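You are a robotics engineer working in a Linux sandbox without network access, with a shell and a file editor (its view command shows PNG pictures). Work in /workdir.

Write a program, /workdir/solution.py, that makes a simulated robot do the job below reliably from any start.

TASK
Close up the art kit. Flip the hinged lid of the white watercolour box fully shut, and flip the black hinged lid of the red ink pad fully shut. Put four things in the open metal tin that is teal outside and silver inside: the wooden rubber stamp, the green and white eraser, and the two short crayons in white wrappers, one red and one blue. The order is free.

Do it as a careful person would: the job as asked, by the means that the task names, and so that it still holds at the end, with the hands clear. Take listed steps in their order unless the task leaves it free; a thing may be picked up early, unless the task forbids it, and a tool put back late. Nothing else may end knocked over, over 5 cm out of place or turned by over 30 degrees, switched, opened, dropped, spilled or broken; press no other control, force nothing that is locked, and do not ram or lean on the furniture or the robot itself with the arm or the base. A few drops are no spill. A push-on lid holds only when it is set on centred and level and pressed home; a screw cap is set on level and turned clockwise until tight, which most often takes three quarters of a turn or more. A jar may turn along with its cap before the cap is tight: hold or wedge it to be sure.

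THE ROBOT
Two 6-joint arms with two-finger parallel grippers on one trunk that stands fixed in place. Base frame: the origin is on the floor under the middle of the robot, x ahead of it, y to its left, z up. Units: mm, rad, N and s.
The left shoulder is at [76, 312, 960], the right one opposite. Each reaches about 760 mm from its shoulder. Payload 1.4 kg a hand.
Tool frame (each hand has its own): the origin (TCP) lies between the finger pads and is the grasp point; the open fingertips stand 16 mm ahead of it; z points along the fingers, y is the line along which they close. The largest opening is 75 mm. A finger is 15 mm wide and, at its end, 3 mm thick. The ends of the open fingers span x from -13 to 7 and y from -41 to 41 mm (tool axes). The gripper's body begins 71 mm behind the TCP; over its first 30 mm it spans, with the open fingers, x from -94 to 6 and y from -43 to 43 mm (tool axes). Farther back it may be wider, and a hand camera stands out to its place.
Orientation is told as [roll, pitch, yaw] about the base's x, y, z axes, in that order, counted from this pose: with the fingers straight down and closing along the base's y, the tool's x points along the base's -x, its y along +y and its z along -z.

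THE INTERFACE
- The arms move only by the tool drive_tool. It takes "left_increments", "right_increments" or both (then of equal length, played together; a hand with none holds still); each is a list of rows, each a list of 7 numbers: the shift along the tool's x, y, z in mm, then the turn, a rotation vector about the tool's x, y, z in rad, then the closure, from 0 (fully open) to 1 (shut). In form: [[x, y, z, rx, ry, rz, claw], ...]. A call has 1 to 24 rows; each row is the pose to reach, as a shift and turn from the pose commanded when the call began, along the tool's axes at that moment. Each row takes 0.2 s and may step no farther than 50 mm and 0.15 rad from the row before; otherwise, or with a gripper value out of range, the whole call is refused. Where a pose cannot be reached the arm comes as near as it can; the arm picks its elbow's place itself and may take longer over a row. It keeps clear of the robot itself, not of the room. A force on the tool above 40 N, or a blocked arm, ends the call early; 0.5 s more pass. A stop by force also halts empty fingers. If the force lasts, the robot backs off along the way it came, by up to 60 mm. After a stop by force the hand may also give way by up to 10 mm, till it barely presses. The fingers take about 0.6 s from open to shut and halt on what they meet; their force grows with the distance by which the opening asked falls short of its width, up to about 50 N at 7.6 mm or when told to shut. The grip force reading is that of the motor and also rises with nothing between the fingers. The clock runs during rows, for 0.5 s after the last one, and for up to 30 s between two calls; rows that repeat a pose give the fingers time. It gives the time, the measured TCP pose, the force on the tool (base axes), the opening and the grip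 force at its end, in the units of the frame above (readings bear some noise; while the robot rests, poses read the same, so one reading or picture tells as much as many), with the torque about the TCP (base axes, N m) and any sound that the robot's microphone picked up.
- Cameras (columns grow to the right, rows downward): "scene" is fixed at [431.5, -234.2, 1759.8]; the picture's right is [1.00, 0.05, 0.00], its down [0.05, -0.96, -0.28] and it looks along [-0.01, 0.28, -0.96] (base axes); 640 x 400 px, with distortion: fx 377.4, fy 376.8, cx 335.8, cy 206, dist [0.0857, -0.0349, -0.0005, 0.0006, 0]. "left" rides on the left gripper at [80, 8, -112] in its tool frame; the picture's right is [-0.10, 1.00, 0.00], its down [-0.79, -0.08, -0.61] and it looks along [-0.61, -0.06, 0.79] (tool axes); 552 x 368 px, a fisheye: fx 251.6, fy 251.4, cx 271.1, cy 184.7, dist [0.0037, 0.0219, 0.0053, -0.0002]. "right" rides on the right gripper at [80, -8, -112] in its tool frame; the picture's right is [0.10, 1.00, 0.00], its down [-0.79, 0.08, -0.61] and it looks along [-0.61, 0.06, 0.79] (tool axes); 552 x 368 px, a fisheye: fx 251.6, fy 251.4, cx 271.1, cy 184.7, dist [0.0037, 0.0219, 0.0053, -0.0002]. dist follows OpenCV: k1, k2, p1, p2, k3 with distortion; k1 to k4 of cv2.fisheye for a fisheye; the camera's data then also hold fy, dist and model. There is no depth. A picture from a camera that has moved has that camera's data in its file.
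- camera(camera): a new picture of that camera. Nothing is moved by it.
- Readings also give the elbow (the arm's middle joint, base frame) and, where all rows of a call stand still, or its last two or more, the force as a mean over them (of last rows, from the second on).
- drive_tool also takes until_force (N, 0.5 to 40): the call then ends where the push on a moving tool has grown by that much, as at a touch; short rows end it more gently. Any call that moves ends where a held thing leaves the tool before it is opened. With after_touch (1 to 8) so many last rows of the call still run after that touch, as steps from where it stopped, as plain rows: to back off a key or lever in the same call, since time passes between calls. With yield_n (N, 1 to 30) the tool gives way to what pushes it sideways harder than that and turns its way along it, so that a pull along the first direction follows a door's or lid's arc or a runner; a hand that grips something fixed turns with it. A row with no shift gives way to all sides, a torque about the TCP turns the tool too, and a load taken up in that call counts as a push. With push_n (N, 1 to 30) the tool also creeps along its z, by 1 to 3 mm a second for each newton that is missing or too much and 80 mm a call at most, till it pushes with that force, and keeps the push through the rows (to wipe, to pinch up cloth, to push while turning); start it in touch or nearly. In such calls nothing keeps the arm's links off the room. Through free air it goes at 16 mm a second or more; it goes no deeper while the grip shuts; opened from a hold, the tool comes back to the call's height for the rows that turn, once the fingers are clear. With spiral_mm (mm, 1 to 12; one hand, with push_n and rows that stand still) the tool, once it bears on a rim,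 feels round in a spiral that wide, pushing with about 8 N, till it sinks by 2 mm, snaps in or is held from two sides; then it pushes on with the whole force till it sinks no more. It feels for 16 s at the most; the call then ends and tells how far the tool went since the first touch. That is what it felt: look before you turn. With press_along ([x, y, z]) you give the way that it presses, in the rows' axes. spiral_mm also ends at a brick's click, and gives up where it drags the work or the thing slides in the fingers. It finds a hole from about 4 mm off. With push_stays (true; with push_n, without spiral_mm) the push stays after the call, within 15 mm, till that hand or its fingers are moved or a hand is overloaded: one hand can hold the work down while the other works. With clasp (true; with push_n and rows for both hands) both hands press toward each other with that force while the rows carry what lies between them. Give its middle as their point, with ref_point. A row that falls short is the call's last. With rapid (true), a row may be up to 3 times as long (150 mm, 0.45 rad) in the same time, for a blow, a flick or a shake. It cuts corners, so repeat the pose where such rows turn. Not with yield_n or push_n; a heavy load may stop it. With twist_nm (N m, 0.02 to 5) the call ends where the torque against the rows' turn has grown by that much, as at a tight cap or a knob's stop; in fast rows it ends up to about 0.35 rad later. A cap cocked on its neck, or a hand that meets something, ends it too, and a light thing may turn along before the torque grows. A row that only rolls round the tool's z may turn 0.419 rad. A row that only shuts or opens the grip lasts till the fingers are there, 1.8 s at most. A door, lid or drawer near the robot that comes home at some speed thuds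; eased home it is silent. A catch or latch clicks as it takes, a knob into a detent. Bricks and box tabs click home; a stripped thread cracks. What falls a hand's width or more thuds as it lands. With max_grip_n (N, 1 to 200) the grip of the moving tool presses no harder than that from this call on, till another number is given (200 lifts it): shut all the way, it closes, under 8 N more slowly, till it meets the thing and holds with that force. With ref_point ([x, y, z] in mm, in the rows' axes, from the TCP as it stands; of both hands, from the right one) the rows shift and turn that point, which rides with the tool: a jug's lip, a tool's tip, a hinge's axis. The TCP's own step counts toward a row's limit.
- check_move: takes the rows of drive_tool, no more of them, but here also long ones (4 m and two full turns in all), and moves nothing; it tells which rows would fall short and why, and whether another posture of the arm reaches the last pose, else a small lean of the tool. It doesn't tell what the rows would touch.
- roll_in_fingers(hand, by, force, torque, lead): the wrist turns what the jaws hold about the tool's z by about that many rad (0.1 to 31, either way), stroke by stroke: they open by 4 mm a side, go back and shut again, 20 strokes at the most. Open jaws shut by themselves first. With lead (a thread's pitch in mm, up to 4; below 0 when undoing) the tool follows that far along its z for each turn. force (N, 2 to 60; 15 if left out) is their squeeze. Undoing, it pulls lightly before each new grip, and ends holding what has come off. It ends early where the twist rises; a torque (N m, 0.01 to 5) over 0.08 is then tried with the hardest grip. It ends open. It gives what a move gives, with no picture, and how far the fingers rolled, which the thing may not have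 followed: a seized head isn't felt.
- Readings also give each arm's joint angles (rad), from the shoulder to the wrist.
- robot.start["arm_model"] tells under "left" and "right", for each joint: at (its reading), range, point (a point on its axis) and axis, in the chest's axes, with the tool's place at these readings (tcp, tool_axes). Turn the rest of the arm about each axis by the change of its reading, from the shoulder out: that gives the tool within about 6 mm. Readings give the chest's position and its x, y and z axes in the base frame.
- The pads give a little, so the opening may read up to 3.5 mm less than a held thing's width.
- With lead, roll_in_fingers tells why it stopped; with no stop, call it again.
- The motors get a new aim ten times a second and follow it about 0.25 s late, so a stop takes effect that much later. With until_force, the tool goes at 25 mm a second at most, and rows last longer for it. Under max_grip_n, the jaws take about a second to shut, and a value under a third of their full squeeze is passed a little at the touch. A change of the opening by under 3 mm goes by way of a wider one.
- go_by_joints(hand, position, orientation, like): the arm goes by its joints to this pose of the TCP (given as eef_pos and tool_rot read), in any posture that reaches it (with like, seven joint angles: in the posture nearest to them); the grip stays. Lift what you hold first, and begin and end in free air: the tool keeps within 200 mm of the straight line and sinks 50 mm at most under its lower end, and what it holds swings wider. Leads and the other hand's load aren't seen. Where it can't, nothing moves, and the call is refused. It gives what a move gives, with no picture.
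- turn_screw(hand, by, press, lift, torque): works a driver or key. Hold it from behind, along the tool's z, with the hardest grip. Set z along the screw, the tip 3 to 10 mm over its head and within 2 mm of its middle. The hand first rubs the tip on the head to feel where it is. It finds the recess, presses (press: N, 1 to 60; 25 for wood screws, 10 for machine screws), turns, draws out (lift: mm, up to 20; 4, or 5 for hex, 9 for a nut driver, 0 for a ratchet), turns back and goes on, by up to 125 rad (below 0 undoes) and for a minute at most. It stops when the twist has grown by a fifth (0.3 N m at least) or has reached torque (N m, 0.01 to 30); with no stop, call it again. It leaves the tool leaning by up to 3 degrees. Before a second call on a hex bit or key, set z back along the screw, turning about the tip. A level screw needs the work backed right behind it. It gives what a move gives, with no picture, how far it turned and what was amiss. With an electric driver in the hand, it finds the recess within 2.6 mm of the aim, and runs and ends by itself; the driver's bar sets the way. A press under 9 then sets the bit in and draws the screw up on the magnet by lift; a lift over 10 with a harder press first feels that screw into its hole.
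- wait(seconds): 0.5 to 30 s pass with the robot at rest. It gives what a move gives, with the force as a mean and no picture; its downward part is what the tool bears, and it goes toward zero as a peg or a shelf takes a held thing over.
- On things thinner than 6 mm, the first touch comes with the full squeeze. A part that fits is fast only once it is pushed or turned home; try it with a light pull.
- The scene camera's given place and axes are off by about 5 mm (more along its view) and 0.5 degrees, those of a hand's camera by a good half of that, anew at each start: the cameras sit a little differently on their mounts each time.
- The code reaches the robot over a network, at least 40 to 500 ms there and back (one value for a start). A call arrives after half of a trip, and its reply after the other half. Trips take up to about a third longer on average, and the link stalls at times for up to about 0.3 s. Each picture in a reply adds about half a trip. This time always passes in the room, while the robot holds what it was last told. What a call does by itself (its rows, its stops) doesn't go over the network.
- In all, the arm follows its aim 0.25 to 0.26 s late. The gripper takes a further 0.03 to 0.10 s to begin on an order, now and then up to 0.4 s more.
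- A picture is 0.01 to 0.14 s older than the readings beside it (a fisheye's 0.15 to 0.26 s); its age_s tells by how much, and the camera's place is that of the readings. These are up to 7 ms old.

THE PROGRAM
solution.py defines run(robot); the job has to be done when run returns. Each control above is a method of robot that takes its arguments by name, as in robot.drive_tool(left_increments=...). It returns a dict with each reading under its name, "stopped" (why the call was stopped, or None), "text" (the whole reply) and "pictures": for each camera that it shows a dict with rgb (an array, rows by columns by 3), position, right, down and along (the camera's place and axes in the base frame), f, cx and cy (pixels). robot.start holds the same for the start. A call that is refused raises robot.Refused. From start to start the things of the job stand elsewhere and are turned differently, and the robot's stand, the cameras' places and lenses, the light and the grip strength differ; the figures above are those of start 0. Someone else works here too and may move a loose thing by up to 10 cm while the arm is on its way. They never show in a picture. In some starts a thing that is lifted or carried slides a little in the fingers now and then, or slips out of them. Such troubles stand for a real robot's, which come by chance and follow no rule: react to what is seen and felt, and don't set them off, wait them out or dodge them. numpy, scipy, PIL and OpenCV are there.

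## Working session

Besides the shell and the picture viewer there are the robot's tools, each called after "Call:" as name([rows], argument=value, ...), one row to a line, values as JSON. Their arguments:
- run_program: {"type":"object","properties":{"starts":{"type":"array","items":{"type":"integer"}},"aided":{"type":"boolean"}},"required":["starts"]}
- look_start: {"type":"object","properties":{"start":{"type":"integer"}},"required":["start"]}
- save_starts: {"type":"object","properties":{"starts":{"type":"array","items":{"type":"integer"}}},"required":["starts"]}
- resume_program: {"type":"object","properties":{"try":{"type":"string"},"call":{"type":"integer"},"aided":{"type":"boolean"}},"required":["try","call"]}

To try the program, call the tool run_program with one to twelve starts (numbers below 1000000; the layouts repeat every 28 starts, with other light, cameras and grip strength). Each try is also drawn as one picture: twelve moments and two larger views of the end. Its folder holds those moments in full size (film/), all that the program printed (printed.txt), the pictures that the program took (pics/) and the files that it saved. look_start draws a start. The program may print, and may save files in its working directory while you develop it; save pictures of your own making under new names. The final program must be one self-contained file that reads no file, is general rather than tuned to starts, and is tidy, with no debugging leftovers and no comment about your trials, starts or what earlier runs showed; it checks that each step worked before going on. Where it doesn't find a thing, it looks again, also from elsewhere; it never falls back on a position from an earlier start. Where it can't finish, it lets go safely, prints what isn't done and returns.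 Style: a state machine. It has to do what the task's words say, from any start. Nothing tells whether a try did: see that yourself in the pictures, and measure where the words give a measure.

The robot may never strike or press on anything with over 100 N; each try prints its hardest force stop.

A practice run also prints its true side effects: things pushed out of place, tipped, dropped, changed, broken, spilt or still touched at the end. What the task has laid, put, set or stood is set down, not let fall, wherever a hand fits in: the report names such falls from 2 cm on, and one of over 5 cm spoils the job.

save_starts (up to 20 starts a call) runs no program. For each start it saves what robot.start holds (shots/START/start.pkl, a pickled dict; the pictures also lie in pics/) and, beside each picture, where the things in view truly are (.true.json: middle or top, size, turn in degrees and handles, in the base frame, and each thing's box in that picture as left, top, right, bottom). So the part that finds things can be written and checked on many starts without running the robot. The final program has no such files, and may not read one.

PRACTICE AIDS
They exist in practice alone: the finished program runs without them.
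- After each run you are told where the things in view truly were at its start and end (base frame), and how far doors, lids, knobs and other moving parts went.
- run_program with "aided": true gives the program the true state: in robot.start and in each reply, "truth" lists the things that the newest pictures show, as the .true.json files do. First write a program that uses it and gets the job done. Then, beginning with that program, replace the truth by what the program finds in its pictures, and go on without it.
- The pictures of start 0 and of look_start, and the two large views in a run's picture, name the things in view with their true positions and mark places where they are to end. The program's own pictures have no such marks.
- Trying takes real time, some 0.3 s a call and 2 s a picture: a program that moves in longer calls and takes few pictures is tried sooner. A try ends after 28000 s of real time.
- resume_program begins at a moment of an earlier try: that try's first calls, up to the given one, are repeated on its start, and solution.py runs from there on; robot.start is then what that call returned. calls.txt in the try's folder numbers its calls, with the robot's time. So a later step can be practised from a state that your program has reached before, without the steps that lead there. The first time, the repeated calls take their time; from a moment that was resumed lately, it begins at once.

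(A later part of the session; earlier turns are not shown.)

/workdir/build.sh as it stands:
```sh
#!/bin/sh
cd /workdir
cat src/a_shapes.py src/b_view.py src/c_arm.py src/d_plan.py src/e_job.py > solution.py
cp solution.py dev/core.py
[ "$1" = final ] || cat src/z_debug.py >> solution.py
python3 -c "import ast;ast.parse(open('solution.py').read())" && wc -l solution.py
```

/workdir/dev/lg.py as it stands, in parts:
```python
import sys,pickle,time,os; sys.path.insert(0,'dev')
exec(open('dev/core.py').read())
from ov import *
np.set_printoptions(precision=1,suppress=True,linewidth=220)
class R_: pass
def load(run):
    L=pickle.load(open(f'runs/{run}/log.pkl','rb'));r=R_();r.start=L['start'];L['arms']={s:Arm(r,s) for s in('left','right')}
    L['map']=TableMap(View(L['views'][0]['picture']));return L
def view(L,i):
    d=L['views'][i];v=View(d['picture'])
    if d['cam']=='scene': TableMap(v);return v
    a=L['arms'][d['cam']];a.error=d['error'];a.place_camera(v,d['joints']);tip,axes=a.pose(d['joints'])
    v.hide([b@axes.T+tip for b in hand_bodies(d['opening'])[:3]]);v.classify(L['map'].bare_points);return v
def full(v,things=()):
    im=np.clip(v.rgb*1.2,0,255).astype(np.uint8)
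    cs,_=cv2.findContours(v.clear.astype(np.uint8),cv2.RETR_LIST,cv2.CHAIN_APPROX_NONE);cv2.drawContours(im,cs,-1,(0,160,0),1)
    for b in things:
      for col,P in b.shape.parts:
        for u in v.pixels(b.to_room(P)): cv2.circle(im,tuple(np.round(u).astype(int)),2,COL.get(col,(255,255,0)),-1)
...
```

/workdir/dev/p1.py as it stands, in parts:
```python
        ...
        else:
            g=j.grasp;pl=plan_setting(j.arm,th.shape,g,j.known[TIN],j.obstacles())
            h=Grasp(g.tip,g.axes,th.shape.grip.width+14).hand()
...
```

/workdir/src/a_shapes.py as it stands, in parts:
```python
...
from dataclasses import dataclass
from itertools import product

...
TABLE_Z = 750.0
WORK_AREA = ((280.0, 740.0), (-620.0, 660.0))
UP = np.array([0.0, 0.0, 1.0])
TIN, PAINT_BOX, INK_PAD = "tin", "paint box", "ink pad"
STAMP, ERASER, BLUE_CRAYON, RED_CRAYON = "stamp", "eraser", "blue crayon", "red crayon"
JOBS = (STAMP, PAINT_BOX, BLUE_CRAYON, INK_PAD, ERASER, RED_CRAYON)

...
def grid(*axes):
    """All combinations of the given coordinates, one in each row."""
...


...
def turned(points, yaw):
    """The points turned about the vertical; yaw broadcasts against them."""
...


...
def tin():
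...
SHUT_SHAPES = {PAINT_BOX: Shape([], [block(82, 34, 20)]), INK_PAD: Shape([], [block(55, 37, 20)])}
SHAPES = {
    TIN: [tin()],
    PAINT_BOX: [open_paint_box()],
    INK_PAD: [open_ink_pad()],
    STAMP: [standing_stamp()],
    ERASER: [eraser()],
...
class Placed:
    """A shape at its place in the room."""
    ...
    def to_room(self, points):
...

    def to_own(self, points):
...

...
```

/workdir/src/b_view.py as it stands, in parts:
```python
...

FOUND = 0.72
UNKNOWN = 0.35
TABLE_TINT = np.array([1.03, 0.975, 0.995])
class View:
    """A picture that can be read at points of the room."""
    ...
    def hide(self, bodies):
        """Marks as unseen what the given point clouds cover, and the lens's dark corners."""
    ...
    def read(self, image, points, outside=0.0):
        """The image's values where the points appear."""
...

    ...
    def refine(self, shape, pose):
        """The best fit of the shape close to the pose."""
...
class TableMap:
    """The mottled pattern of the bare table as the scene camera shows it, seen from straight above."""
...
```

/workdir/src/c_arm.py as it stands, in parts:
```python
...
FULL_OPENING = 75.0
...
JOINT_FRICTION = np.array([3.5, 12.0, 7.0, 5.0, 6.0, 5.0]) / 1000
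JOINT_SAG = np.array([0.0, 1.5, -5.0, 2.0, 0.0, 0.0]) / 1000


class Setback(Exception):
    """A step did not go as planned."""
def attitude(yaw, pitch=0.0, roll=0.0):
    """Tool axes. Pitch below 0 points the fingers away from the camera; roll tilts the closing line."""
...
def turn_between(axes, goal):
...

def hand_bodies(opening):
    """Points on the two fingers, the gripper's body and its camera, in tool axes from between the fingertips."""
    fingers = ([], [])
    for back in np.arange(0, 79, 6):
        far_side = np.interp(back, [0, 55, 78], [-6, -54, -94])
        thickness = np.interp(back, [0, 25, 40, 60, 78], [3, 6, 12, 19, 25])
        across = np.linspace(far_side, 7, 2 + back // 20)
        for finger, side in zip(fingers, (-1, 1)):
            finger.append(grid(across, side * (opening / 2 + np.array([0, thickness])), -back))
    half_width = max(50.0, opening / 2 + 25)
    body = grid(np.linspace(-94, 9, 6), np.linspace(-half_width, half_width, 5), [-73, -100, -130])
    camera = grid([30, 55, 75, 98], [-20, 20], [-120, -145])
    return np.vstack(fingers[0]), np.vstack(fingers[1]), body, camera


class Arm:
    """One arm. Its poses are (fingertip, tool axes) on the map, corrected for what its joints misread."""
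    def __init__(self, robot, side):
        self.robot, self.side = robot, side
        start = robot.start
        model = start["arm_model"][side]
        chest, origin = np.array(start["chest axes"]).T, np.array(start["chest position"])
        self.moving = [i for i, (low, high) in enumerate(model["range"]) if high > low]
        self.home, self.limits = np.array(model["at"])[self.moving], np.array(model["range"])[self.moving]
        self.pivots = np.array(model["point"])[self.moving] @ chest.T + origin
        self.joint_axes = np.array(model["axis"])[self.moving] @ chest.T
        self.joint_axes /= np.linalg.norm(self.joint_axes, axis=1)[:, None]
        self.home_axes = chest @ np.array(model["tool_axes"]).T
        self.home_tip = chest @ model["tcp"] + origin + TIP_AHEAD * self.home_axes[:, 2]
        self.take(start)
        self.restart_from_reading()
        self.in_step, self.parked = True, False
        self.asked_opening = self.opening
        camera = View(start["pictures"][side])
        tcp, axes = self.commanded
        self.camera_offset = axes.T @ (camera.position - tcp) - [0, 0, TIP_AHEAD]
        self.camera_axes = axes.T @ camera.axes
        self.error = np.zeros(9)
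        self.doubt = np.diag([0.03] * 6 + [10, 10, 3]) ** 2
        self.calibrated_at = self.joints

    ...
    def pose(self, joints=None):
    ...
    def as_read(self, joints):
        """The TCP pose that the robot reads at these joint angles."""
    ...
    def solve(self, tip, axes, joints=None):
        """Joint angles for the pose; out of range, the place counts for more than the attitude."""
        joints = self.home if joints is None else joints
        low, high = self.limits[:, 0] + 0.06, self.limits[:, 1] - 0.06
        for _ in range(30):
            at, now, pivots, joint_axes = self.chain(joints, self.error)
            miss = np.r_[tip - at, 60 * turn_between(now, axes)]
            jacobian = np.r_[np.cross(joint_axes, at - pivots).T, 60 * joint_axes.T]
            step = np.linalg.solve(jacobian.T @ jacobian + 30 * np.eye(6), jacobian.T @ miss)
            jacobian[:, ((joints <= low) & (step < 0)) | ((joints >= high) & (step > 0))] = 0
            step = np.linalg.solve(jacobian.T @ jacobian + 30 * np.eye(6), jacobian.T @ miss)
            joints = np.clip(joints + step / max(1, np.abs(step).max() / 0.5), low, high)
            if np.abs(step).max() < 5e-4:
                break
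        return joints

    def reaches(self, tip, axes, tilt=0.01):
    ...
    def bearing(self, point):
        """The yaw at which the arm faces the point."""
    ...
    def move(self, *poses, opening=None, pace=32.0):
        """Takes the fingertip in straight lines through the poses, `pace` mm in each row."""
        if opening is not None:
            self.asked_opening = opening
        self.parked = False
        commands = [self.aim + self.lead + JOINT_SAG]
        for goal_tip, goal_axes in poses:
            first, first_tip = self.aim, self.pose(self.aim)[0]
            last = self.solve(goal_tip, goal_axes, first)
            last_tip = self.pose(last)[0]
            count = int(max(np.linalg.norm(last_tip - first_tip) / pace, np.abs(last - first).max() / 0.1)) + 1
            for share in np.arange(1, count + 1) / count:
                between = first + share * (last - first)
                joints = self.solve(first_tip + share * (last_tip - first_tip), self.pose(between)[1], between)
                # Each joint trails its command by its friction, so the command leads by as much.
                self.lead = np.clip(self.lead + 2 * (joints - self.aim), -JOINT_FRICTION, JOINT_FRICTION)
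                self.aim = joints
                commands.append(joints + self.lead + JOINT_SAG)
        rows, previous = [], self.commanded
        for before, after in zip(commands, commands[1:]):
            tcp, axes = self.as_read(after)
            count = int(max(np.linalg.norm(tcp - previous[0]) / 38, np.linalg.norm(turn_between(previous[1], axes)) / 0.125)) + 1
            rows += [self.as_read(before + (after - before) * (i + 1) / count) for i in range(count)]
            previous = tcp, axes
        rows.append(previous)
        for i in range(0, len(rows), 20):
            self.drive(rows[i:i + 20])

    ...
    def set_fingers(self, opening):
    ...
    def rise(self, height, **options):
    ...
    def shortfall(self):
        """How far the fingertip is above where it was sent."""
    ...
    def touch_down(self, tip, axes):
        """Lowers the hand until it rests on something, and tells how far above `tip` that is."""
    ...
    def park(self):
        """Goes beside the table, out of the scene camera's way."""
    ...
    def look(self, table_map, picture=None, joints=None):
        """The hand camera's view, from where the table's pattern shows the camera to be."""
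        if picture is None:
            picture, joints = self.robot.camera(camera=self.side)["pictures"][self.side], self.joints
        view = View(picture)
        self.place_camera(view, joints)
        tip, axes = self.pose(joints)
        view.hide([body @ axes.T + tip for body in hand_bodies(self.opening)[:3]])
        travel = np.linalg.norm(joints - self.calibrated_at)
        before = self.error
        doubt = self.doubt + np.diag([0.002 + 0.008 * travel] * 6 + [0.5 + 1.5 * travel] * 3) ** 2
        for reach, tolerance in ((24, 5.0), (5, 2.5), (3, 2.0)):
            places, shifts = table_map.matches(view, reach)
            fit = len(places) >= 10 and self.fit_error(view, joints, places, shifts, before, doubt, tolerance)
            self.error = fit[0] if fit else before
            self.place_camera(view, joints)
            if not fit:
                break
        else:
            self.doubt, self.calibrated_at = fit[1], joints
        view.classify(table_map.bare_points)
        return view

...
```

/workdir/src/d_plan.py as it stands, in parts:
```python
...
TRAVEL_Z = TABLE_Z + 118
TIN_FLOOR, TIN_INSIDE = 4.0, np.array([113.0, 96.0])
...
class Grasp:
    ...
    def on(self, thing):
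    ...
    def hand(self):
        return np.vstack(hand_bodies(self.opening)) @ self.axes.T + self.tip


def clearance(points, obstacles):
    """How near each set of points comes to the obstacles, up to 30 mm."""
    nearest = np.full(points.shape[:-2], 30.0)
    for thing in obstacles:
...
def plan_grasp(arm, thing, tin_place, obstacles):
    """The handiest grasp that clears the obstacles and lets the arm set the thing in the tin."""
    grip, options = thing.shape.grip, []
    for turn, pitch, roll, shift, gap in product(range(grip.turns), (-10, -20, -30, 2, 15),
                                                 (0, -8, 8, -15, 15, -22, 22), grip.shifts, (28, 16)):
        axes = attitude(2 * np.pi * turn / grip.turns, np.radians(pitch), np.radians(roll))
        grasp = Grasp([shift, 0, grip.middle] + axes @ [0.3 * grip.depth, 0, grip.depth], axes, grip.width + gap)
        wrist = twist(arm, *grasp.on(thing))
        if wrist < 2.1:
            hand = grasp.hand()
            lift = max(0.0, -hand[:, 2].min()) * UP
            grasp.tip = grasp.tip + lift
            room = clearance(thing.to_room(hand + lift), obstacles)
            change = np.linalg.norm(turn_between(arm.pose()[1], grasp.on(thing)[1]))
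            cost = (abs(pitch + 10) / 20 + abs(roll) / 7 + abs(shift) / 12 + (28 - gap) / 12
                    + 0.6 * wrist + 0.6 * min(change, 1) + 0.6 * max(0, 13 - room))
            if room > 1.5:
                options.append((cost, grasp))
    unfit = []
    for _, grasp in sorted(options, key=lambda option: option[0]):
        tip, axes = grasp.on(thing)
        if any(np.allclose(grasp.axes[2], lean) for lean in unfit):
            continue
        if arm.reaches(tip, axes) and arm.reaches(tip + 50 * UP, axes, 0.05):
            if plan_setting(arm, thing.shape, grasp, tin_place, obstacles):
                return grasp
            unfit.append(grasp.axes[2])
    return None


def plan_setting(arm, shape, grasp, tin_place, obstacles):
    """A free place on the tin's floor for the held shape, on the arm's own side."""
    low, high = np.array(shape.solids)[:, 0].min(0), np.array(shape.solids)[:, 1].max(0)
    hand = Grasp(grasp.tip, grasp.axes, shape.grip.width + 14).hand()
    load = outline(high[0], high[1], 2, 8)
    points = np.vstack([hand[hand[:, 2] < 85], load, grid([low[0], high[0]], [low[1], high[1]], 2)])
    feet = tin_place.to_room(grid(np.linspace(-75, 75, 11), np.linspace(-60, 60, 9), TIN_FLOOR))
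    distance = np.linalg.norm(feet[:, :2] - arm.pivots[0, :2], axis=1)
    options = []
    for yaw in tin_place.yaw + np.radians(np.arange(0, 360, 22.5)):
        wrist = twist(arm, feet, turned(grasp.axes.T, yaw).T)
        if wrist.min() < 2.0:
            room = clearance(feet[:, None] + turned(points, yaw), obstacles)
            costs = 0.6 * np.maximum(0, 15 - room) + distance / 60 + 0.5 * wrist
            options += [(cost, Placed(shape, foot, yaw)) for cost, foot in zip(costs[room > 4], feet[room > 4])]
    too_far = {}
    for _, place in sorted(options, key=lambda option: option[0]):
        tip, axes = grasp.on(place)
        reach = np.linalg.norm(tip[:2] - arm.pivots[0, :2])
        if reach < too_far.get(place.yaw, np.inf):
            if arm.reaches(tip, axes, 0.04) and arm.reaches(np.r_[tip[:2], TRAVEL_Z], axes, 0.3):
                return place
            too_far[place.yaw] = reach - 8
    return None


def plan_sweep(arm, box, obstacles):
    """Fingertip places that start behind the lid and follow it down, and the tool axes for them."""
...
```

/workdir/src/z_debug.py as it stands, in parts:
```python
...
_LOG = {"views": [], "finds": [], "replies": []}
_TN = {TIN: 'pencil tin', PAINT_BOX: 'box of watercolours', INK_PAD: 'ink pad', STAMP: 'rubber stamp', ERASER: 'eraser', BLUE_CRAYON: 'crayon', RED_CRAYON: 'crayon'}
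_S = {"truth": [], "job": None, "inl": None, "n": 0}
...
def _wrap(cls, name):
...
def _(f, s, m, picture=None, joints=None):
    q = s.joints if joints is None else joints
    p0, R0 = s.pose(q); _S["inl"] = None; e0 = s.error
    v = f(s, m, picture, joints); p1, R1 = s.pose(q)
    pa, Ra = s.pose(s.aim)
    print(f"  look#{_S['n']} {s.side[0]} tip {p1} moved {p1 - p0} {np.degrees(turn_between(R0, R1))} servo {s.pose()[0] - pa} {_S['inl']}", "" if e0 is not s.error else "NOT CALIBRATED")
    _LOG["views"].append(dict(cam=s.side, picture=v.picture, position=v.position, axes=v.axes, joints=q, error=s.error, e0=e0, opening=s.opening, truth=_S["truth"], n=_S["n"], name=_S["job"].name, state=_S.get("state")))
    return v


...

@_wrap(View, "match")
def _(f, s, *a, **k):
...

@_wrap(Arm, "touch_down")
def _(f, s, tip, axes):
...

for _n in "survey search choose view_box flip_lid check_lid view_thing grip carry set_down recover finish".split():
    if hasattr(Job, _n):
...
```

```bash
cd /workdir && export OMP_NUM_THREADS=1 OPENBLAS_NUM_THREADS=1 && python3 - <<'E'
def sub(f,a,b):
    s=open(f).read(); assert s.count(a)==1,(f,a,s.count(a)); open(f,'w').write(s.replace(a,b))
def between(f,a,b,new):
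    s=open(f).read(); i=s.index(a); j=s.index(b,i) if b else len(s); open(f,'w').write(s[:i]+new+s[j:])
f='src/c_arm.py'
sub(f,'''JOINT_SAG = np.array([0.0, 1.5, -5.0, 2.0, 0.0, 0.0]) / 1000
''','''JOINT_SAG = np.array([0.0, 1.5, -5.0, 2.0, 0.0, 0.0]) / 1000
# The elbow stays well bent, since a stretched arm follows its commands badly.
JOINT_MARGINS = np.array([[0.06, -0.06], [0.06, -0.06], [0.665, -0.06], [0.11, -0.11], [0.06, -0.06], [0.06, -0.06]])
''')
sub(f,"low, high = self.limits[:, 0] + 0.06, self.limits[:, 1] - 0.06","low, high = (self.limits + JOINT_MARGINS).T")
sub(f,'''        self.asked_opening = self.opening
''','''        self.asked_opening, self.load = self.opening, []
''')
sub(f,"commands = [self.aim + self.lead + JOINT_SAG]","stations = [self.commanded]")
sub(f,"commands.append(joints + self.lead + JOINT_SAG)","stations.append(self.as_read(joints + self.lead + JOINT_SAG))")
between(f,"        rows, previous = [], self.commanded","        for i in range(0, len(rows), 20)",'''        rows = []
        for (tcp, axes), (next_tcp, next_axes) in zip(stations, stations[1:] + stations[-1:]):
            shift, turn = next_tcp - tcp, turn_between(axes, next_axes)
            count = int(max(np.linalg.norm(shift) / 44, np.linalg.norm(turn) / 0.135)) + 1
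            rows += [(tcp + share * shift, Rotation.from_rotvec(share * turn).as_matrix() @ axes)
                     for share in np.arange(1, count + 1) / count]
''')
sub(f,"view.hide([body @ axes.T + tip for body in hand_bodies(self.opening)[:3]])","view.hide([body @ axes.T + tip for body in (*hand_bodies(self.opening)[:3], *self.load)])")
sub(f,"def hand_bodies(opening):","@lru_cache(maxsize=None)\ndef hand_bodies(opening):")
sub('src/a_shapes.py',"from itertools import product","from functools import lru_cache\nfrom itertools import product")

f='src/d_plan.py'
sub(f,'''        return np.vstack(hand_bodies(self.opening)) @ self.axes.T + self.tip
''','''        return np.vstack(hand_bodies(self.opening)) @ self.axes.T + self.tip

    def load(self, shape):
        """The corners of the held shape's solids in tool axes."""
        return [(grid(*zip(low, high)) - self.tip) @ self.axes for low, high in shape.solids]
''')
between(f,"    unfit = []","def plan_setting",'''    best, least, leans = None, np.inf, []
    for cost, grasp in sorted(options, key=lambda option: option[0]):
        if cost >= least or (best and len(leans) > 5):
            break
        tip, axes = grasp.on(thing)
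        if any(np.allclose(grasp.axes[2], lean) for lean in leans):
            continue
        if arm.reaches(tip, axes) and arm.reaches(tip + 50 * UP, axes, 0.05):
            leans.append(grasp.axes[2])
            place, room = plan_setting(arm, thing.shape, grasp, tin_place, obstacles)
            cost += 0.5 * max(0, 12 - room)
            if place and cost < least:
                best, least = grasp, cost
    return best


''')
sub(f,'''"""A free place on the tin's floor for the held shape, on the arm's own side."""''','''"""A free place on the tin's floor for the held shape, on the arm's own side, and the room around it."""''')
sub(f,"options += [(cost, Placed(shape, foot, yaw)) for cost, foot in zip(costs[room > 4], feet[room > 4])]","options += [(costs[i], Placed(shape, feet[i], yaw), room[i]) for i in np.flatnonzero(room > 4)]")
sub(f,"for _, place in sorted","for _, place, room in sorted")
sub(f,'''                return place
            too_far[place.yaw] = reach - 8
    return None
''','''                return place, room
            too_far[place.yaw] = reach - 8
    return None, 0.0


def plan_view(arm, point, tin_place):
    """A pose above a point in the tin from which the camera looks in past the walls."""
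    def cost(pose):
        camera = tin_place.to_own(pose[0] + pose[1] @ arm.camera_offset)
        outside = (np.abs(camera[:2]) - TIN_INSIDE).max()
        return max(outside, -25) + 10 * np.linalg.norm(turn_between(arm.pose()[1], pose[1]))

    tip = np.r_[point[:2], TRAVEL_Z]
    turns = np.linspace(-1.8, 1.8, 7)
    return min((arm.pose(arm.solve(tip, attitude(arm.bearing(tip) + turn))) for turn in turns), key=cost)
''')
sub('dev/p1.py',"pl=plan_setting(j.arm,th.shape,g,j.known[TIN],j.obstacles())","pl=plan_setting(j.arm,th.shape,g,j.known[TIN],j.obstacles())[0]")
E
cat > src/e_job.py <<'E'
# ------------------------------------------------------------------------------ state machine

MAX_ATTEMPTS = 5
MAX_SETBACKS = 14


class Job:
    """The state machine. Each state is a method that does its step, checks it and returns the next state."""

    def __init__(self, robot):
        self.robot = robot
        self.arms = [Arm(robot, "left"), Arm(robot, "right")]
        self.map = None
        self.known, self.doubted = {}, {}
        self.shut, self.pushed = set(), set()
        self.attempts, self.setbacks = dict.fromkeys(JOBS, 0), 0
        self.name = self.arm = self.grasp = self.sweep = self.target = None

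    def run(self):
        state = self.survey
        while state:
            try:
                state = state()
            except (Setback, self.robot.Refused) as setback:
                print(f"{self.name}: {setback}")
                self.setbacks += 1
                state = self.recover if self.setbacks <= MAX_SETBACKS else self.finish

    # What is known

    def in_tin(self, name):
        if name not in self.known or TIN not in self.known:
            return False
        return bool(np.all(np.abs(self.known[TIN].to_own(self.known[name].foot)[:2]) < TIN_INSIDE))

    def is_done(self, name):
        return name in self.shut if name in SHUT_SHAPES else self.in_tin(name)

    def missing(self):
        needed = [self.name] if self.name in SHUT_SHAPES else [TIN, self.name]
        return [name for name in needed if name not in self.known]

    def obstacles(self):
        return [thing for name, thing in self.known.items() if name != self.name]

    def note(self, name, place):
        """Notes where a thing is; what lies in the tin moves with it."""
        if name == TIN and TIN in self.known:
            before = self.known[TIN]
            turn = (place.yaw - before.yaw + np.pi / 2) % np.pi - np.pi / 2
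            for thing in [self.known[other] for other in JOBS if self.in_tin(other)]:
                thing.foot, thing.yaw = place.foot + turned(thing.foot - before.foot, turn), thing.yaw + turn
        self.known[name] = place

    def surfaces(self, name, step):
        """The spots on which the named thing may rest, surface by surface."""
        table = grid(*(np.arange(low, high, step) for low, high in WORK_AREA), TABLE_Z)
        raised = []
        for base in (TIN, *SHUT_SHAPES) if name in LOOSE_THINGS else ():
            if base in self.known:
                corner = np.r_[TIN_INSIDE, TIN_FLOOR] if base == TIN else self.known[base].shape.solids[0][1]
                covered = np.all(np.abs(self.known[base].to_own(table)[:, :2]) < corner[:2], axis=1)
                raised.append(table[covered] + corner[2] * UP)
                table = table[~covered]
        return [table, *raised]

    def sight(self, view, name, around=None, radius=180, loyalty=0.02):
        """Where the view shows the thing, or None. Its last known place wins by `loyalty` in a near tie."""
        fits = []
        for shape in SHAPES[name]:
            for spots in self.surfaces(name, shape.step):
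                if around is not None:
                    spots = spots[np.linalg.norm(spots[:, :2] - around[:2], axis=1) < radius]
                fits += view.search(shape, spots)
        best = max(fits, key=lambda fit: fit.score, default=None)
        last = self.known.get(name)
        if last and last.shape in SHAPES[name]:
            stay = view.refine(last.shape, np.r_[last.foot, last.yaw])
            if best is None or stay.score > best.score - loyalty:
                best = stay
        return best if best and best.score >= FOUND else None

    def read_scene(self, view):
        """Brings what is known up to date with a scene picture."""
        for name in (TIN, *JOBS):
            place = self.sight(view, name)
            if place and name in self.doubted and np.linalg.norm(place.foot - self.doubted[name]) < 20:
                place = None
            if self.is_done(name) and name != TIN:
                # Things in the tin are hard to see from afar, so only a clear sight undoes a job.
                if place and place.score > SURE:
                    self.shut.discard(name)
                    self.note(name, place)
            elif place:
                self.note(name, place)
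            elif name not in self.pushed:
                self.known.pop(name, None)

    def plan(self):
        thing = self.known[self.name]
        if self.name in SHUT_SHAPES:
            self.sweep = plan_sweep(self.arm, thing, self.obstacles())
            return self.sweep is not None
        self.grasp = plan_grasp(self.arm, thing, self.known[TIN], self.obstacles())
        return self.grasp is not None

    def check_place(self, view):
        """Finds the job's thing in a hand picture and plans anew; tells whether it is about where it was."""
        before = self.known[self.name]
        after = self.sight(view, self.name, before.foot)
        if after is None and self.name not in self.pushed:
            self.doubted[self.name] = before.foot
            raise Setback("not where it was thought to be")
        after = self.known[self.name] = after or before
        if not self.plan():
            raise Setback("cannot be reached as it lies")
        return np.linalg.norm(after.foot - before.foot) < 15 and np.cos(after.yaw - before.yaw) ** 2 > 0.9

    def look_from(self, tip, axes, opening=None):
        self.arm.rise(TRAVEL_Z - 10)
        self.arm.move((tip, axes), opening=opening)
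        return self.arm.look(self.map)

    def look_at(self, point, axes, opening=None):
        """Backs the hand off from the point along the fingers, to travel height, and looks."""
        return self.look_from(point - axes[:, 2] * (point[2] - TRAVEL_Z) / axes[2, 2], axes, opening)

    def holds(self):
        return abs(self.arm.opening - self.known[self.name].shape.grip.width) < 5.5

    def let_go(self, opening):
        self.arm.set_fingers(opening)
        self.arm.load = []
        self.arm.rise(self.arm.pose()[0][2] + 35, pace=12)

    # States

    def survey(self):
        """With the arms out of the way, finds everything in the scene picture and takes up the next job."""
        for arm in self.arms:
            arm.park()
        view = View(self.robot.camera(camera="scene")["pictures"]["scene"])
        first, self.map = self.map is None, TableMap(view)
        if first:
            for arm in self.arms:
                arm.look(self.map, self.robot.start["pictures"][arm.side], arm.calibrated_at)
        self.read_scene(view)
        left = [name for name in JOBS if not self.is_done(name) and self.attempts[name] < MAX_ATTEMPTS]
        if not left:
            return self.finish
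        self.name = min(left, key=lambda name: self.attempts[name] // 3)
        self.attempts[self.name] += 1
        return self.search if self.missing() else self.choose

    def search(self):
        """Looks into the tin and over the table with the hand cameras for what the scene picture misses."""
        for self.arm in self.arms[::-1] if self.arm is self.arms[1] else self.arms:
            side = np.sign(self.arm.pivots[0, 1])
            points = np.c_[SEARCH_POINTS * [1, side], np.full(len(SEARCH_POINTS), TRAVEL_Z + 30)]
            poses = [(point, attitude(self.arm.bearing(point), -0.2)) for point in points]
            if self.name in LOOSE_THINGS and TIN in self.known:
                inside = self.known[TIN].foot + grid([-35, 35], 45 * side, 0)
                poses[:0] = [plan_view(self.arm, point, self.known[TIN]) for point in inside]
            for tip, axes in poses:
                view = self.look_from(tip, axes, FULL_OPENING)
                for name in self.missing():
                    place = self.sight(view, name, tip, radius=260)
                    if place and place.score > SURE:
                        self.note(name, place)
                        self.doubted.pop(name, None)
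                if not self.missing():
                    self.arm.park()
                    return self.survey if self.is_done(self.name) else self.choose
            self.arm.park()
        self.attempts[self.name] += 2
        raise Setback("not seen")

    def choose(self):
        """Gives the job to the nearer arm that can do it."""
        foot = self.known[self.name].foot
        for self.arm in sorted(self.arms, key=lambda arm: np.linalg.norm(foot[:2] - arm.pivots[0, :2])):
            if self.plan():
                return self.view_box if self.name in SHUT_SHAPES else self.view_thing
        self.doubted[self.name] = foot
        raise Setback("out of both arms' reach")

    def view_box(self):
        """Looks at the open box from aslant, which also shows on which side the lid stands."""
        for _ in range(3):
            box = self.known[self.name]
            view = self.look_at(box.to_room([0, box.shape.lid.view_from, 0]), self.sweep[1], 0)
            if self.check_place(view):
                return self.flip_lid
        raise Setback("does not stay in place")

    def flip_lid(self):
        """Pushes the lid along its arc with the shut fingers and presses it home."""
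        path, axes = self.sweep
        self.pushed.add(self.name)
        self.arm.move((np.r_[path[0, :2], TRAVEL_Z], axes), (path[0] + 25 * UP, axes), pace=20)
        self.arm.move((path[0], axes), pace=10)
        if self.arm.shortfall() > 9:
            raise Setback("the fingers did not get behind the lid")
        self.arm.move(*[(tip, axes) for tip in path[1:-2]], pace=8)
        height = self.arm.touch_down(path[-1], axes)
        self.arm.rise(path[-1, 2] + 30, pace=12)
        if abs(height) > 9:
            raise Setback(f"the fingers came to rest {height:.0f} mm from the shut lid's height")
        return self.check_lid

    def check_lid(self):
        """A shut lid hides all the colour in the box."""
        box = self.known[self.name]
        view = self.look_at(box.foot, self.sweep[1])
        shut = Placed(SHUT_SHAPES[self.name], box.foot, box.yaw)
        half_x, half_y, _ = shut.shape.solids[0][1]
        tray = box.to_room(grid(np.linspace(8 - half_x, half_x - 8, 20), np.linspace(5 - half_y, half_y - 5, 12), 12))
        if np.mean(view.read(view.colours["vivid"], tray) > 0.6) > 0.08:
            raise Setback("its colours still show")
        self.known[self.name] = shut
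        self.shut.add(self.name)
        return self.survey

    def view_thing(self):
        """Looks at the thing from travel height and again from just above, until both looks agree."""
        for _ in range(4):
            tip, axes = self.grasp.on(self.known[self.name])
            if not self.check_place(self.look_at(tip, axes, self.grasp.opening)):
                continue
            if self.in_tin(self.name):
                return self.survey
            tip, axes = self.grasp.on(self.known[self.name])
            self.arm.move((np.r_[tip[:2], TRAVEL_Z], axes), (tip + 55 * UP, axes), opening=self.grasp.opening, pace=22)
            if self.check_place(self.arm.look(self.map)):
                if np.linalg.norm(turn_between(axes, self.grasp.on(self.known[self.name])[1])) < 0.35:
                    return self.grip
        raise Setback("does not stay in place")

    def grip(self):
        """Lowers the fingers round the thing, shuts them and lifts it."""
        thing = self.known[self.name]
        tip, axes = self.grasp.on(thing)
        self.arm.move((tip + 42 * UP, axes), opening=self.grasp.opening, pace=14)
        if thing.shape.grip.depth < thing.shape.grip.middle:
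            self.arm.move((tip, axes), pace=10)
            height = self.arm.shortfall()
        else:
            height = self.arm.touch_down(tip, axes)
        if height > 9:
            raise Setback("the fingers met something on their way down")
        self.arm.load = self.grasp.load(thing.shape)
        self.arm.set_fingers(0)
        if not self.holds():
            raise Setback(f"the fingers shut to {self.arm.opening:.0f} mm")
        self.arm.rise(tip[2] + 25, pace=10)
        self.arm.rise(TRAVEL_Z, pace=18)
        if not self.holds():
            raise Setback("slipped from the fingers")
        return self.carry

    def carry(self):
        """Takes the thing over a free place in the tin, and makes sure that the tin is still there."""
        tin_place = self.known[TIN]
        self.target, _ = plan_setting(self.arm, self.known[self.name].shape, self.grasp, tin_place, self.obstacles())
        if self.target is None:
            raise Setback("no free place in the tin")
        tip, axes = self.grasp.on(self.target)
        self.arm.move((np.r_[tip[:2], TRAVEL_Z], axes), pace=22)
        if not self.holds():
            raise Setback("slipped from the fingers")
        seen = self.sight(self.arm.look(self.map), TIN, tin_place.foot, loyalty=0.06)
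        if seen is None or np.linalg.norm(seen.foot - tin_place.foot) > 12:
            raise Setback("the tin is no longer where it was")
        return self.set_down

    def set_down(self):
        """Lowers the thing onto the tin's floor and lets go."""
        tip, axes = self.grasp.on(self.target)
        self.arm.move((np.r_[tip[:2], TRAVEL_Z], axes), (tip + 40 * UP, axes), pace=16)
        if self.arm.shortfall() > 10 or self.arm.touch_down(tip, axes) > 22:
            raise Setback("met something on the way into the tin")
        self.known[self.name] = self.target
        self.let_go(self.target.shape.grip.width + 14)
        return self.check_tin

    def check_tin(self):
        """Sees that the thing lies in the tin."""
        view = self.look_from(*plan_view(self.arm, self.target.foot, self.known[TIN]), FULL_OPENING)
        place = self.sight(view, self.name, self.target.foot, loyalty=0.05)
        if place is None:
            del self.known[self.name]
            raise Setback("not seen in the tin")
        self.note(self.name, place)
        return self.survey

    def recover(self):
        """After a setback: sets down what is still held where it was taken from, and starts afresh."""
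        if self.arm and self.arm.load and self.arm.opening > 2.5:
            tip, axes = self.grasp.on(self.known[self.name])
            if np.linalg.norm(self.arm.pose()[0][:2] - tip[:2]) > 20:
                self.arm.rise(TRAVEL_Z, pace=18)
                self.arm.move((np.r_[tip[:2], TRAVEL_Z], axes), pace=22)
            self.arm.touch_down(tip, axes)
            self.let_go(min(max(self.grasp.opening, self.arm.opening + 10), FULL_OPENING))
        for arm in self.arms:
            arm.load = []
        return self.survey if self.setbacks < MAX_SETBACKS else self.finish

    def finish(self):
        for name in JOBS:
            if not self.is_done(name):
                print(f"Not done: the {name} is not", "shut." if name in SHUT_SHAPES else "in the tin.")
        if all(map(self.is_done, JOBS)):
            print("Both lids are shut and all four things are in the tin.")
        return None


def run(robot):
    Job(robot).run()
E
python3 - <<'E'
def sub(f,a,b):
    s=open(f).read(); assert s.count(a)==1,(f,a,s.count(a)); open(f,'w').write(s.replace(a,b))
def between(f,a,b,new):
    s=open(f).read(); i=s.index(a); j=s.index(b,i) if b else len(s); open(f,'w').write(s[:i]+new+s[j:])
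sub('src/a_shapes.py','JOBS = (','LOOSE_THINGS = (STAMP, ERASER, BLUE_CRAYON, RED_CRAYON)\nJOBS = (')
sub('src/b_view.py','FOUND = 0.72\n','FOUND, SURE = 0.72, 0.86\n')
sub('src/e_job.py','MAX_SETBACKS = 14\n','MAX_SETBACKS = 14\nSEARCH_POINTS = np.array([(420, 30), (420, 230), (420, 440), (570, 420), (570, 230), (540, 30)])\n')
sub('src/e_job.py','''            if self.is_done(name) and name != TIN:''','''            if name != TIN and self.is_done(name):''')
f='src/z_debug.py'
between(f,'@_wrap(View, "match")','@_wrap(Arm, "touch_down")','''@_wrap(View, "refine")
def _(f, s, *a, **k):
    o = f(s, *a, **k)
    _S["best"] = max(_S.get("best", 0), o.score); _S["last"] = o.score
    return o


@_wrap(Job, "sight")
def _(f, s, view, name, *a, **kw):
    _S["best"] = 0; old = s.known.get(name)
    k = f(s, view, name, *a, **kw); t = ""
    hand = view.picture["model"] == "fisheye"
    if k:
        c = [x for x in _S["truth"] if x["name"] == _TN[name] and "centre" in x]
        if c:
            c = min(c, key=lambda x: np.linalg.norm(x["centre"][:2] - k.foot[:2]))
            t = f"true-diff {k.foot[:2] - c['centre'][:2]} {(np.degrees(k.yaw) - c['yaw'] + 180) % 360 - 180:.0f} tilt {c.get('tilt')}"
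        _LOG["finds"].append((len(_LOG["views"]) - 1, name, SHAPES[name].index(k.shape), k.foot, k.yaw, k.score))
        if hand or old is None or np.linalg.norm(old.foot - k.foot) > 5 and not (name != TIN and s.is_done(name) and k.score < 0.8):
            print(f"    v{len(_LOG['views']) - 1} {name}/{SHAPES[name].index(k.shape)} {k.score:.2f} (best {_S['best']:.2f} stay {_S['last']:.2f}) {k.foot} {np.degrees(k.yaw):.0f} {t}")
    elif hand or name == TIN or not s.is_done(name):
        print(f"    v{len(_LOG['views']) - 1} {name} NOT FOUND {_S['best']:.2f}")
    return k


''')
sub(f,'carry set_down recover','carry set_down check_tin recover')
sub(f,'opening=s.opening, truth','opening=s.opening, load=s.load, truth')
sub('dev/lg.py',"for b in hand_bodies(d['opening'])[:3]]","for b in (*hand_bodies(d['opening'])[:3],*d.get('load',[]))]")
E
./build.sh; time (python3 dev/p1.py $(seq 0 13) > /tmp/a.txt & python3 dev/p1.py $(seq 14 27) > /tmp/b.txt; wait; cat /tmp/a.txt /tmp/b.txt | sed 's/  */ /g; s/\. / /g; s/\.\]/]/g; s/\[ /[/g')
```

```text
1232 solution.py
0 sta l [-10 0 -10] s-2 o53 c20/22 1s | pai l [-20 0 -0] c30/17 1s | blu l [-20 0 -74] s0 o36 c13/19 1s | ink r [-20 0 -0] c30/17 1s | era r [-30 -0 82] s1 o50 c30/16 1s | red r [-20 0 51] s0 o36 c30/14 1s
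1 sta l [-10 0 -1] s-3 o53 c30/20 1s | pai l [-20 0 -0] c30/17 1s | blu l [-10 0 -68] s-0 o36 c30/15 1s | ink r [-20 0 -0] c30/17 0s | era r [-10 0 95] s-1 o50 c30/17 1s | red r [-10 0 70] s0 o36 c30/16 1s
2 sta l [-10 0 -17] s-2 o53 c23/23 1s | pai l [-20 0 -0] c30/17 1s | blu l [-10 0 -43] s0 o36 c30/19 0s | ink r [-20 0 -0] c30/17 0s | era r [-10 0 -38] s-1 o50 c26/16 0s | red r [-20 0 105] s-0 o36 c30/20 1s
3 sta l [-10 0 -3] s-3 o53 c30/21 0s | pai l [-20 0 -0] c30/17 0s | blu l [-10 0 37] s0 o36 c30/18 0s | ink r [-20 0 -0] c30/17 1s | era r [-10 0 17] s9 o38 c8/19 0s | red r [-20 0 -55] s-0 o36 c30/19 1s
4 sta l [-10 0 -4] s-0 o53 c30/21 0s | pai l [-20 0 -0] c30/17 0s | blu l [-10 0 13] s0 o36 c30/19 0s | ink r [-20 0 -0] c30/17 0s | era r [-10 0 28] s-1 o50 c30/18 0s | red r [-10 0 100] s-0 o36 c30/18 1s
5 sta l [-20 0 1] s1 o53 c21/21 1s | pai l [-30 0 -0] c30/13 1s | blu l [-20 0 88] s-0 o36 c30/14 1s | ink r [-30 0 -0] c30/16 1s | era r [-20 15 -56] s-0 o50 c30/22 1s | red r [-10 0 47] s-0 o36 c30/8 2s
6 sta l [-10 0 1] s0 o53 c30/21 0s | pai l [-20 0 -0] c30/17 1s | blu l [-10 0 12] s0 o36 c30/19 0s | ink r [-20 0 -0] c30/17 0s | era r [-10 0 -24] s1 o50 c23/16 0s | red r [-20 0 82] s0 o36 c30/16 1s
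7 sta l [-10 0 -21] s0 o53 c28/21 1s | pai l [-20 0 -0] c30/17 0s | blu l [-30 0 -80] s-1 o24 c12/14 2s | ink r [-20 0 -0] c30/17 1s | era r [-10 8 -4] s-1 o50 c13/16 0s | red r [-10 0 -80] s-0 o36 c30/23 1s
8 sta l [-10 0 -11] s2 o53 c26/20 1s | pai l [-30 0 -0] c30/13 1s | blu l [-10 0 40] s-0 o36 c25/20 0s | ink r [-30 0 -0] c30/16 1s | era r [-30 0 11] s1 o50 c26/19 1s | red r [-20 0 -28] s0 o36 c30/12 1s
9 sta l [-10 0 4] s2 o53 c30/20 0s | pai l [-30 0 -0] c30/13 1s | blu l [-20 0 106] s0 o36 c30/20 1s | ink r [-30 0 -0] c30/16 1s | era r [-20 0 -0] s-0 o50 c30/12 1s | red r [-30 0 -67] s-1 o36 c30/15 2s
10 sta l [-10 0 21] s3 o53 c19/21 1s | pai l [-20 0 -0] c30/17 1s | blu l [-10 0 -78] s-0 o36 c30/18 1s | ink r [-20 0 -0] c30/17 1s | era r [-20 0 -46] s0 o50 c26/16 1s | red r [-20 15 5] s-0 o36 c12/19 1s
11 sta l [-10 0 -21] s-3 o53 c30/22 1s | pai l [-20 0 -0] c30/17 1s | blu l [-20 -0 58] s-0 o36 c30/15 1s | ink r [-20 0 -0] c30/17 1s | era r [-10 0 -53] s-1 o50 c30/18 0s | red r [-10 0 2] s0 o36 c30/13 0s
12 sta l [-10 0 -53] s2 o53 c19/22 1s | pai l [-20 0 -0] c30/17 0s | blu l [-20 0 76] s-0 o36 c30/16 1s | ink r [-20 0 -0] c30/17 1s | era r [-20 0 74] s-0 o50 c15/16 1s | red r [-10 0 -81] s0 o36 c30/16 1s
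13 sta l [-10 0 7] s3 o53 c12/22 1s | pai l [-20 0 -0] c30/17 0s | blu l [-10 0 39] s-0 o36 c30/18 0s | ink r [-20 0 -0] c30/17 1s | era r [-10 0 -36] s1 o50 c17/16 0s | red r [-10 0 -15] s0 o36 c21/20 1s
14 sta l [-10 0 9] s3 o53 c30/20 1s | pai l [-20 0 -0] c30/17 1s | blu l [-10 0 53] s0 o36 c30/15 0s | ink r [-20 0 -0] c30/17 1s | era r [15 0 -16] s-3 o50 c15/15 0s | red r [-10 0 36] s-0 o36 c29/20 0s
15 sta l [-10 0 2] s2 o53 c30/22 1s | pai l [-30 0 -0] c30/13 1s | blu l [-20 0 91] s0 o36 c30/15 1s | ink r [-30 0 -0] c30/16 1s | era r [-20 0 14] s0 o50 c30/13 1s | red r [-30 -15 97] s-21 o24 c12/16 1s
16 sta l [-10 0 3] s-0 o53 c30/21 1s | pai l [-20 0 -0] c30/17 0s | blu l [-10 0 71] s-0 o36 c30/20 0s | ink r [-20 0 -0] c30/17 1s | era r [-10 0 74] s-1 o50 c20/21 0s | red r [-30 0 83] s-11 o36 c15/16 0s
17 sta l [-10 0 -13] s-3 o53 c30/22 0s | pai l [-20 0 -0] c30/17 0s | blu l [-10 0 -61] s-0 o36 c30/18 1s | ink r [-20 0 -0] c30/17 1s | era r [-20 0 57] s0 o50 c30/18 1s | red r [-10 -15 99] s0 o36 c14/13 1s
18 sta l [-10 0 -16] s3 o53 c25/20 1s | pai l [-20 0 -0] c30/17 1s | blu l [-10 0 -42] s0 o36 c25/16 0s | ink r [-20 0 -0] c30/17 0s | era r [-20 0 -36] s0 o50 c30/22 1s | red r [-30 -0 -51] s1 o36 c30/12 1s
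19 sta l [-10 0 -19] s3 o53 c30/20 0s | pai l [-20 0 -0] c30/17 0s | blu l [-10 0 78] s-0 o36 c17/15 1s | ink r [-20 0 -0] c30/17 1s | era r [-20 0 34] s0 o50 c30/23 0s | red r [-10 0 49] s0 o36 c30/16 0s
20 sta l [-10 0 -3] s2 o53 c30/21 1s | pai l [-30 0 -0] c30/13 1s | blu l [-20 0 -3] s-0 o36 c30/15 2s | ink r [-30 0 -0] c30/16 1s | era r [-20 0 27] s0 o50 c13/22 0s | red r [-20 0 17] s-0 o36 c30/15 1s
21 sta l [-10 0 -18] s-2 o53 c30/21 1s | pai l [-20 0 -0] c30/17 1s | blu l [-10 0 93] s-0 o36 c30/18 1s | ink r [-20 0 -0] c30/17 1s | era r [-10 8 -2] s1 o38 c15/19 0s | red r [-10 0 78] s-0 o36 c30/19 1s
22 sta l [-10 0 0] s-3 o53 c25/23 1s | pai l [-20 0 -0] c30/17 1s | blu l [-10 0 -1] s0 o36 c30/19 1s | ink r [-20 0 -0] c30/17 1s | era r [-20 0 85] s-0 o50 c20/18 1s | red r [-20 0 84] s0 o36 c30/16 1s
23 sta l [-10 0 -15] s0 o53 c30/23 1s | pai l [-20 0 -0] c30/17 1s | blu l [-10 0 2] s0 o36 c30/19 0s | ink r [-20 0 -0] c30/17 1s | era r [-20 0 -34] s-0 o50 c18/17 1s | red r [-20 0 5] s0 o36 c19/15 1s
24 sta l [-10 0 5] s-3 o53 c30/21 1s | pai l [-20 0 -0] c30/17 0s | blu l [-20 0 16] s-0 o36 c30/18 1s | ink r [-20 0 -0] c30/17 1s | era r [-20 0 -53] s-0 o50 c18/25 0s | red r [-20 0 97] s-0 o36 c30/15 1s
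25 sta l [-10 -0 -19] s3 o53 c28/23 1s | pai l [-20 0 -0] c30/17 1s | blu l [-10 0 21] s-0 o36 c30/19 0s | ink r [-20 0 -0] c30/17 1s | era r [-20 0 20] s0 o50 c30/18 1s | red r [-20 0 -68] s-0 o36 c30/13 1s
26 sta l [-10 0 -6] s2 o53 c19/22 1s | pai l [-20 0 -0] c30/17 1s | blu l [-20 0 -57] s-0 o36 c22/16 1s | ink r [-20 0 -0] c30/17 1s | era r [-10 0 3] s-1 o50 c30/21 0s | red r [-10 15 18] s0 o36 c14/20 1s
27 sta l [-10 0 -22] s-0 o53 c30/21 1s | pai l [-20 0 -0] c30/17 1s | blu l [-10 0 -35] s0 o36 c30/19 1s | ink r [-20 0 -0] c30/17 1s | era r [-30 8 32] s1 o50 c16/16 0s | red r [-10 0 -42] s0 o36 c30/19 0s
real	1m9.390s
user	2m6.822s
sys	0m8.672s
```

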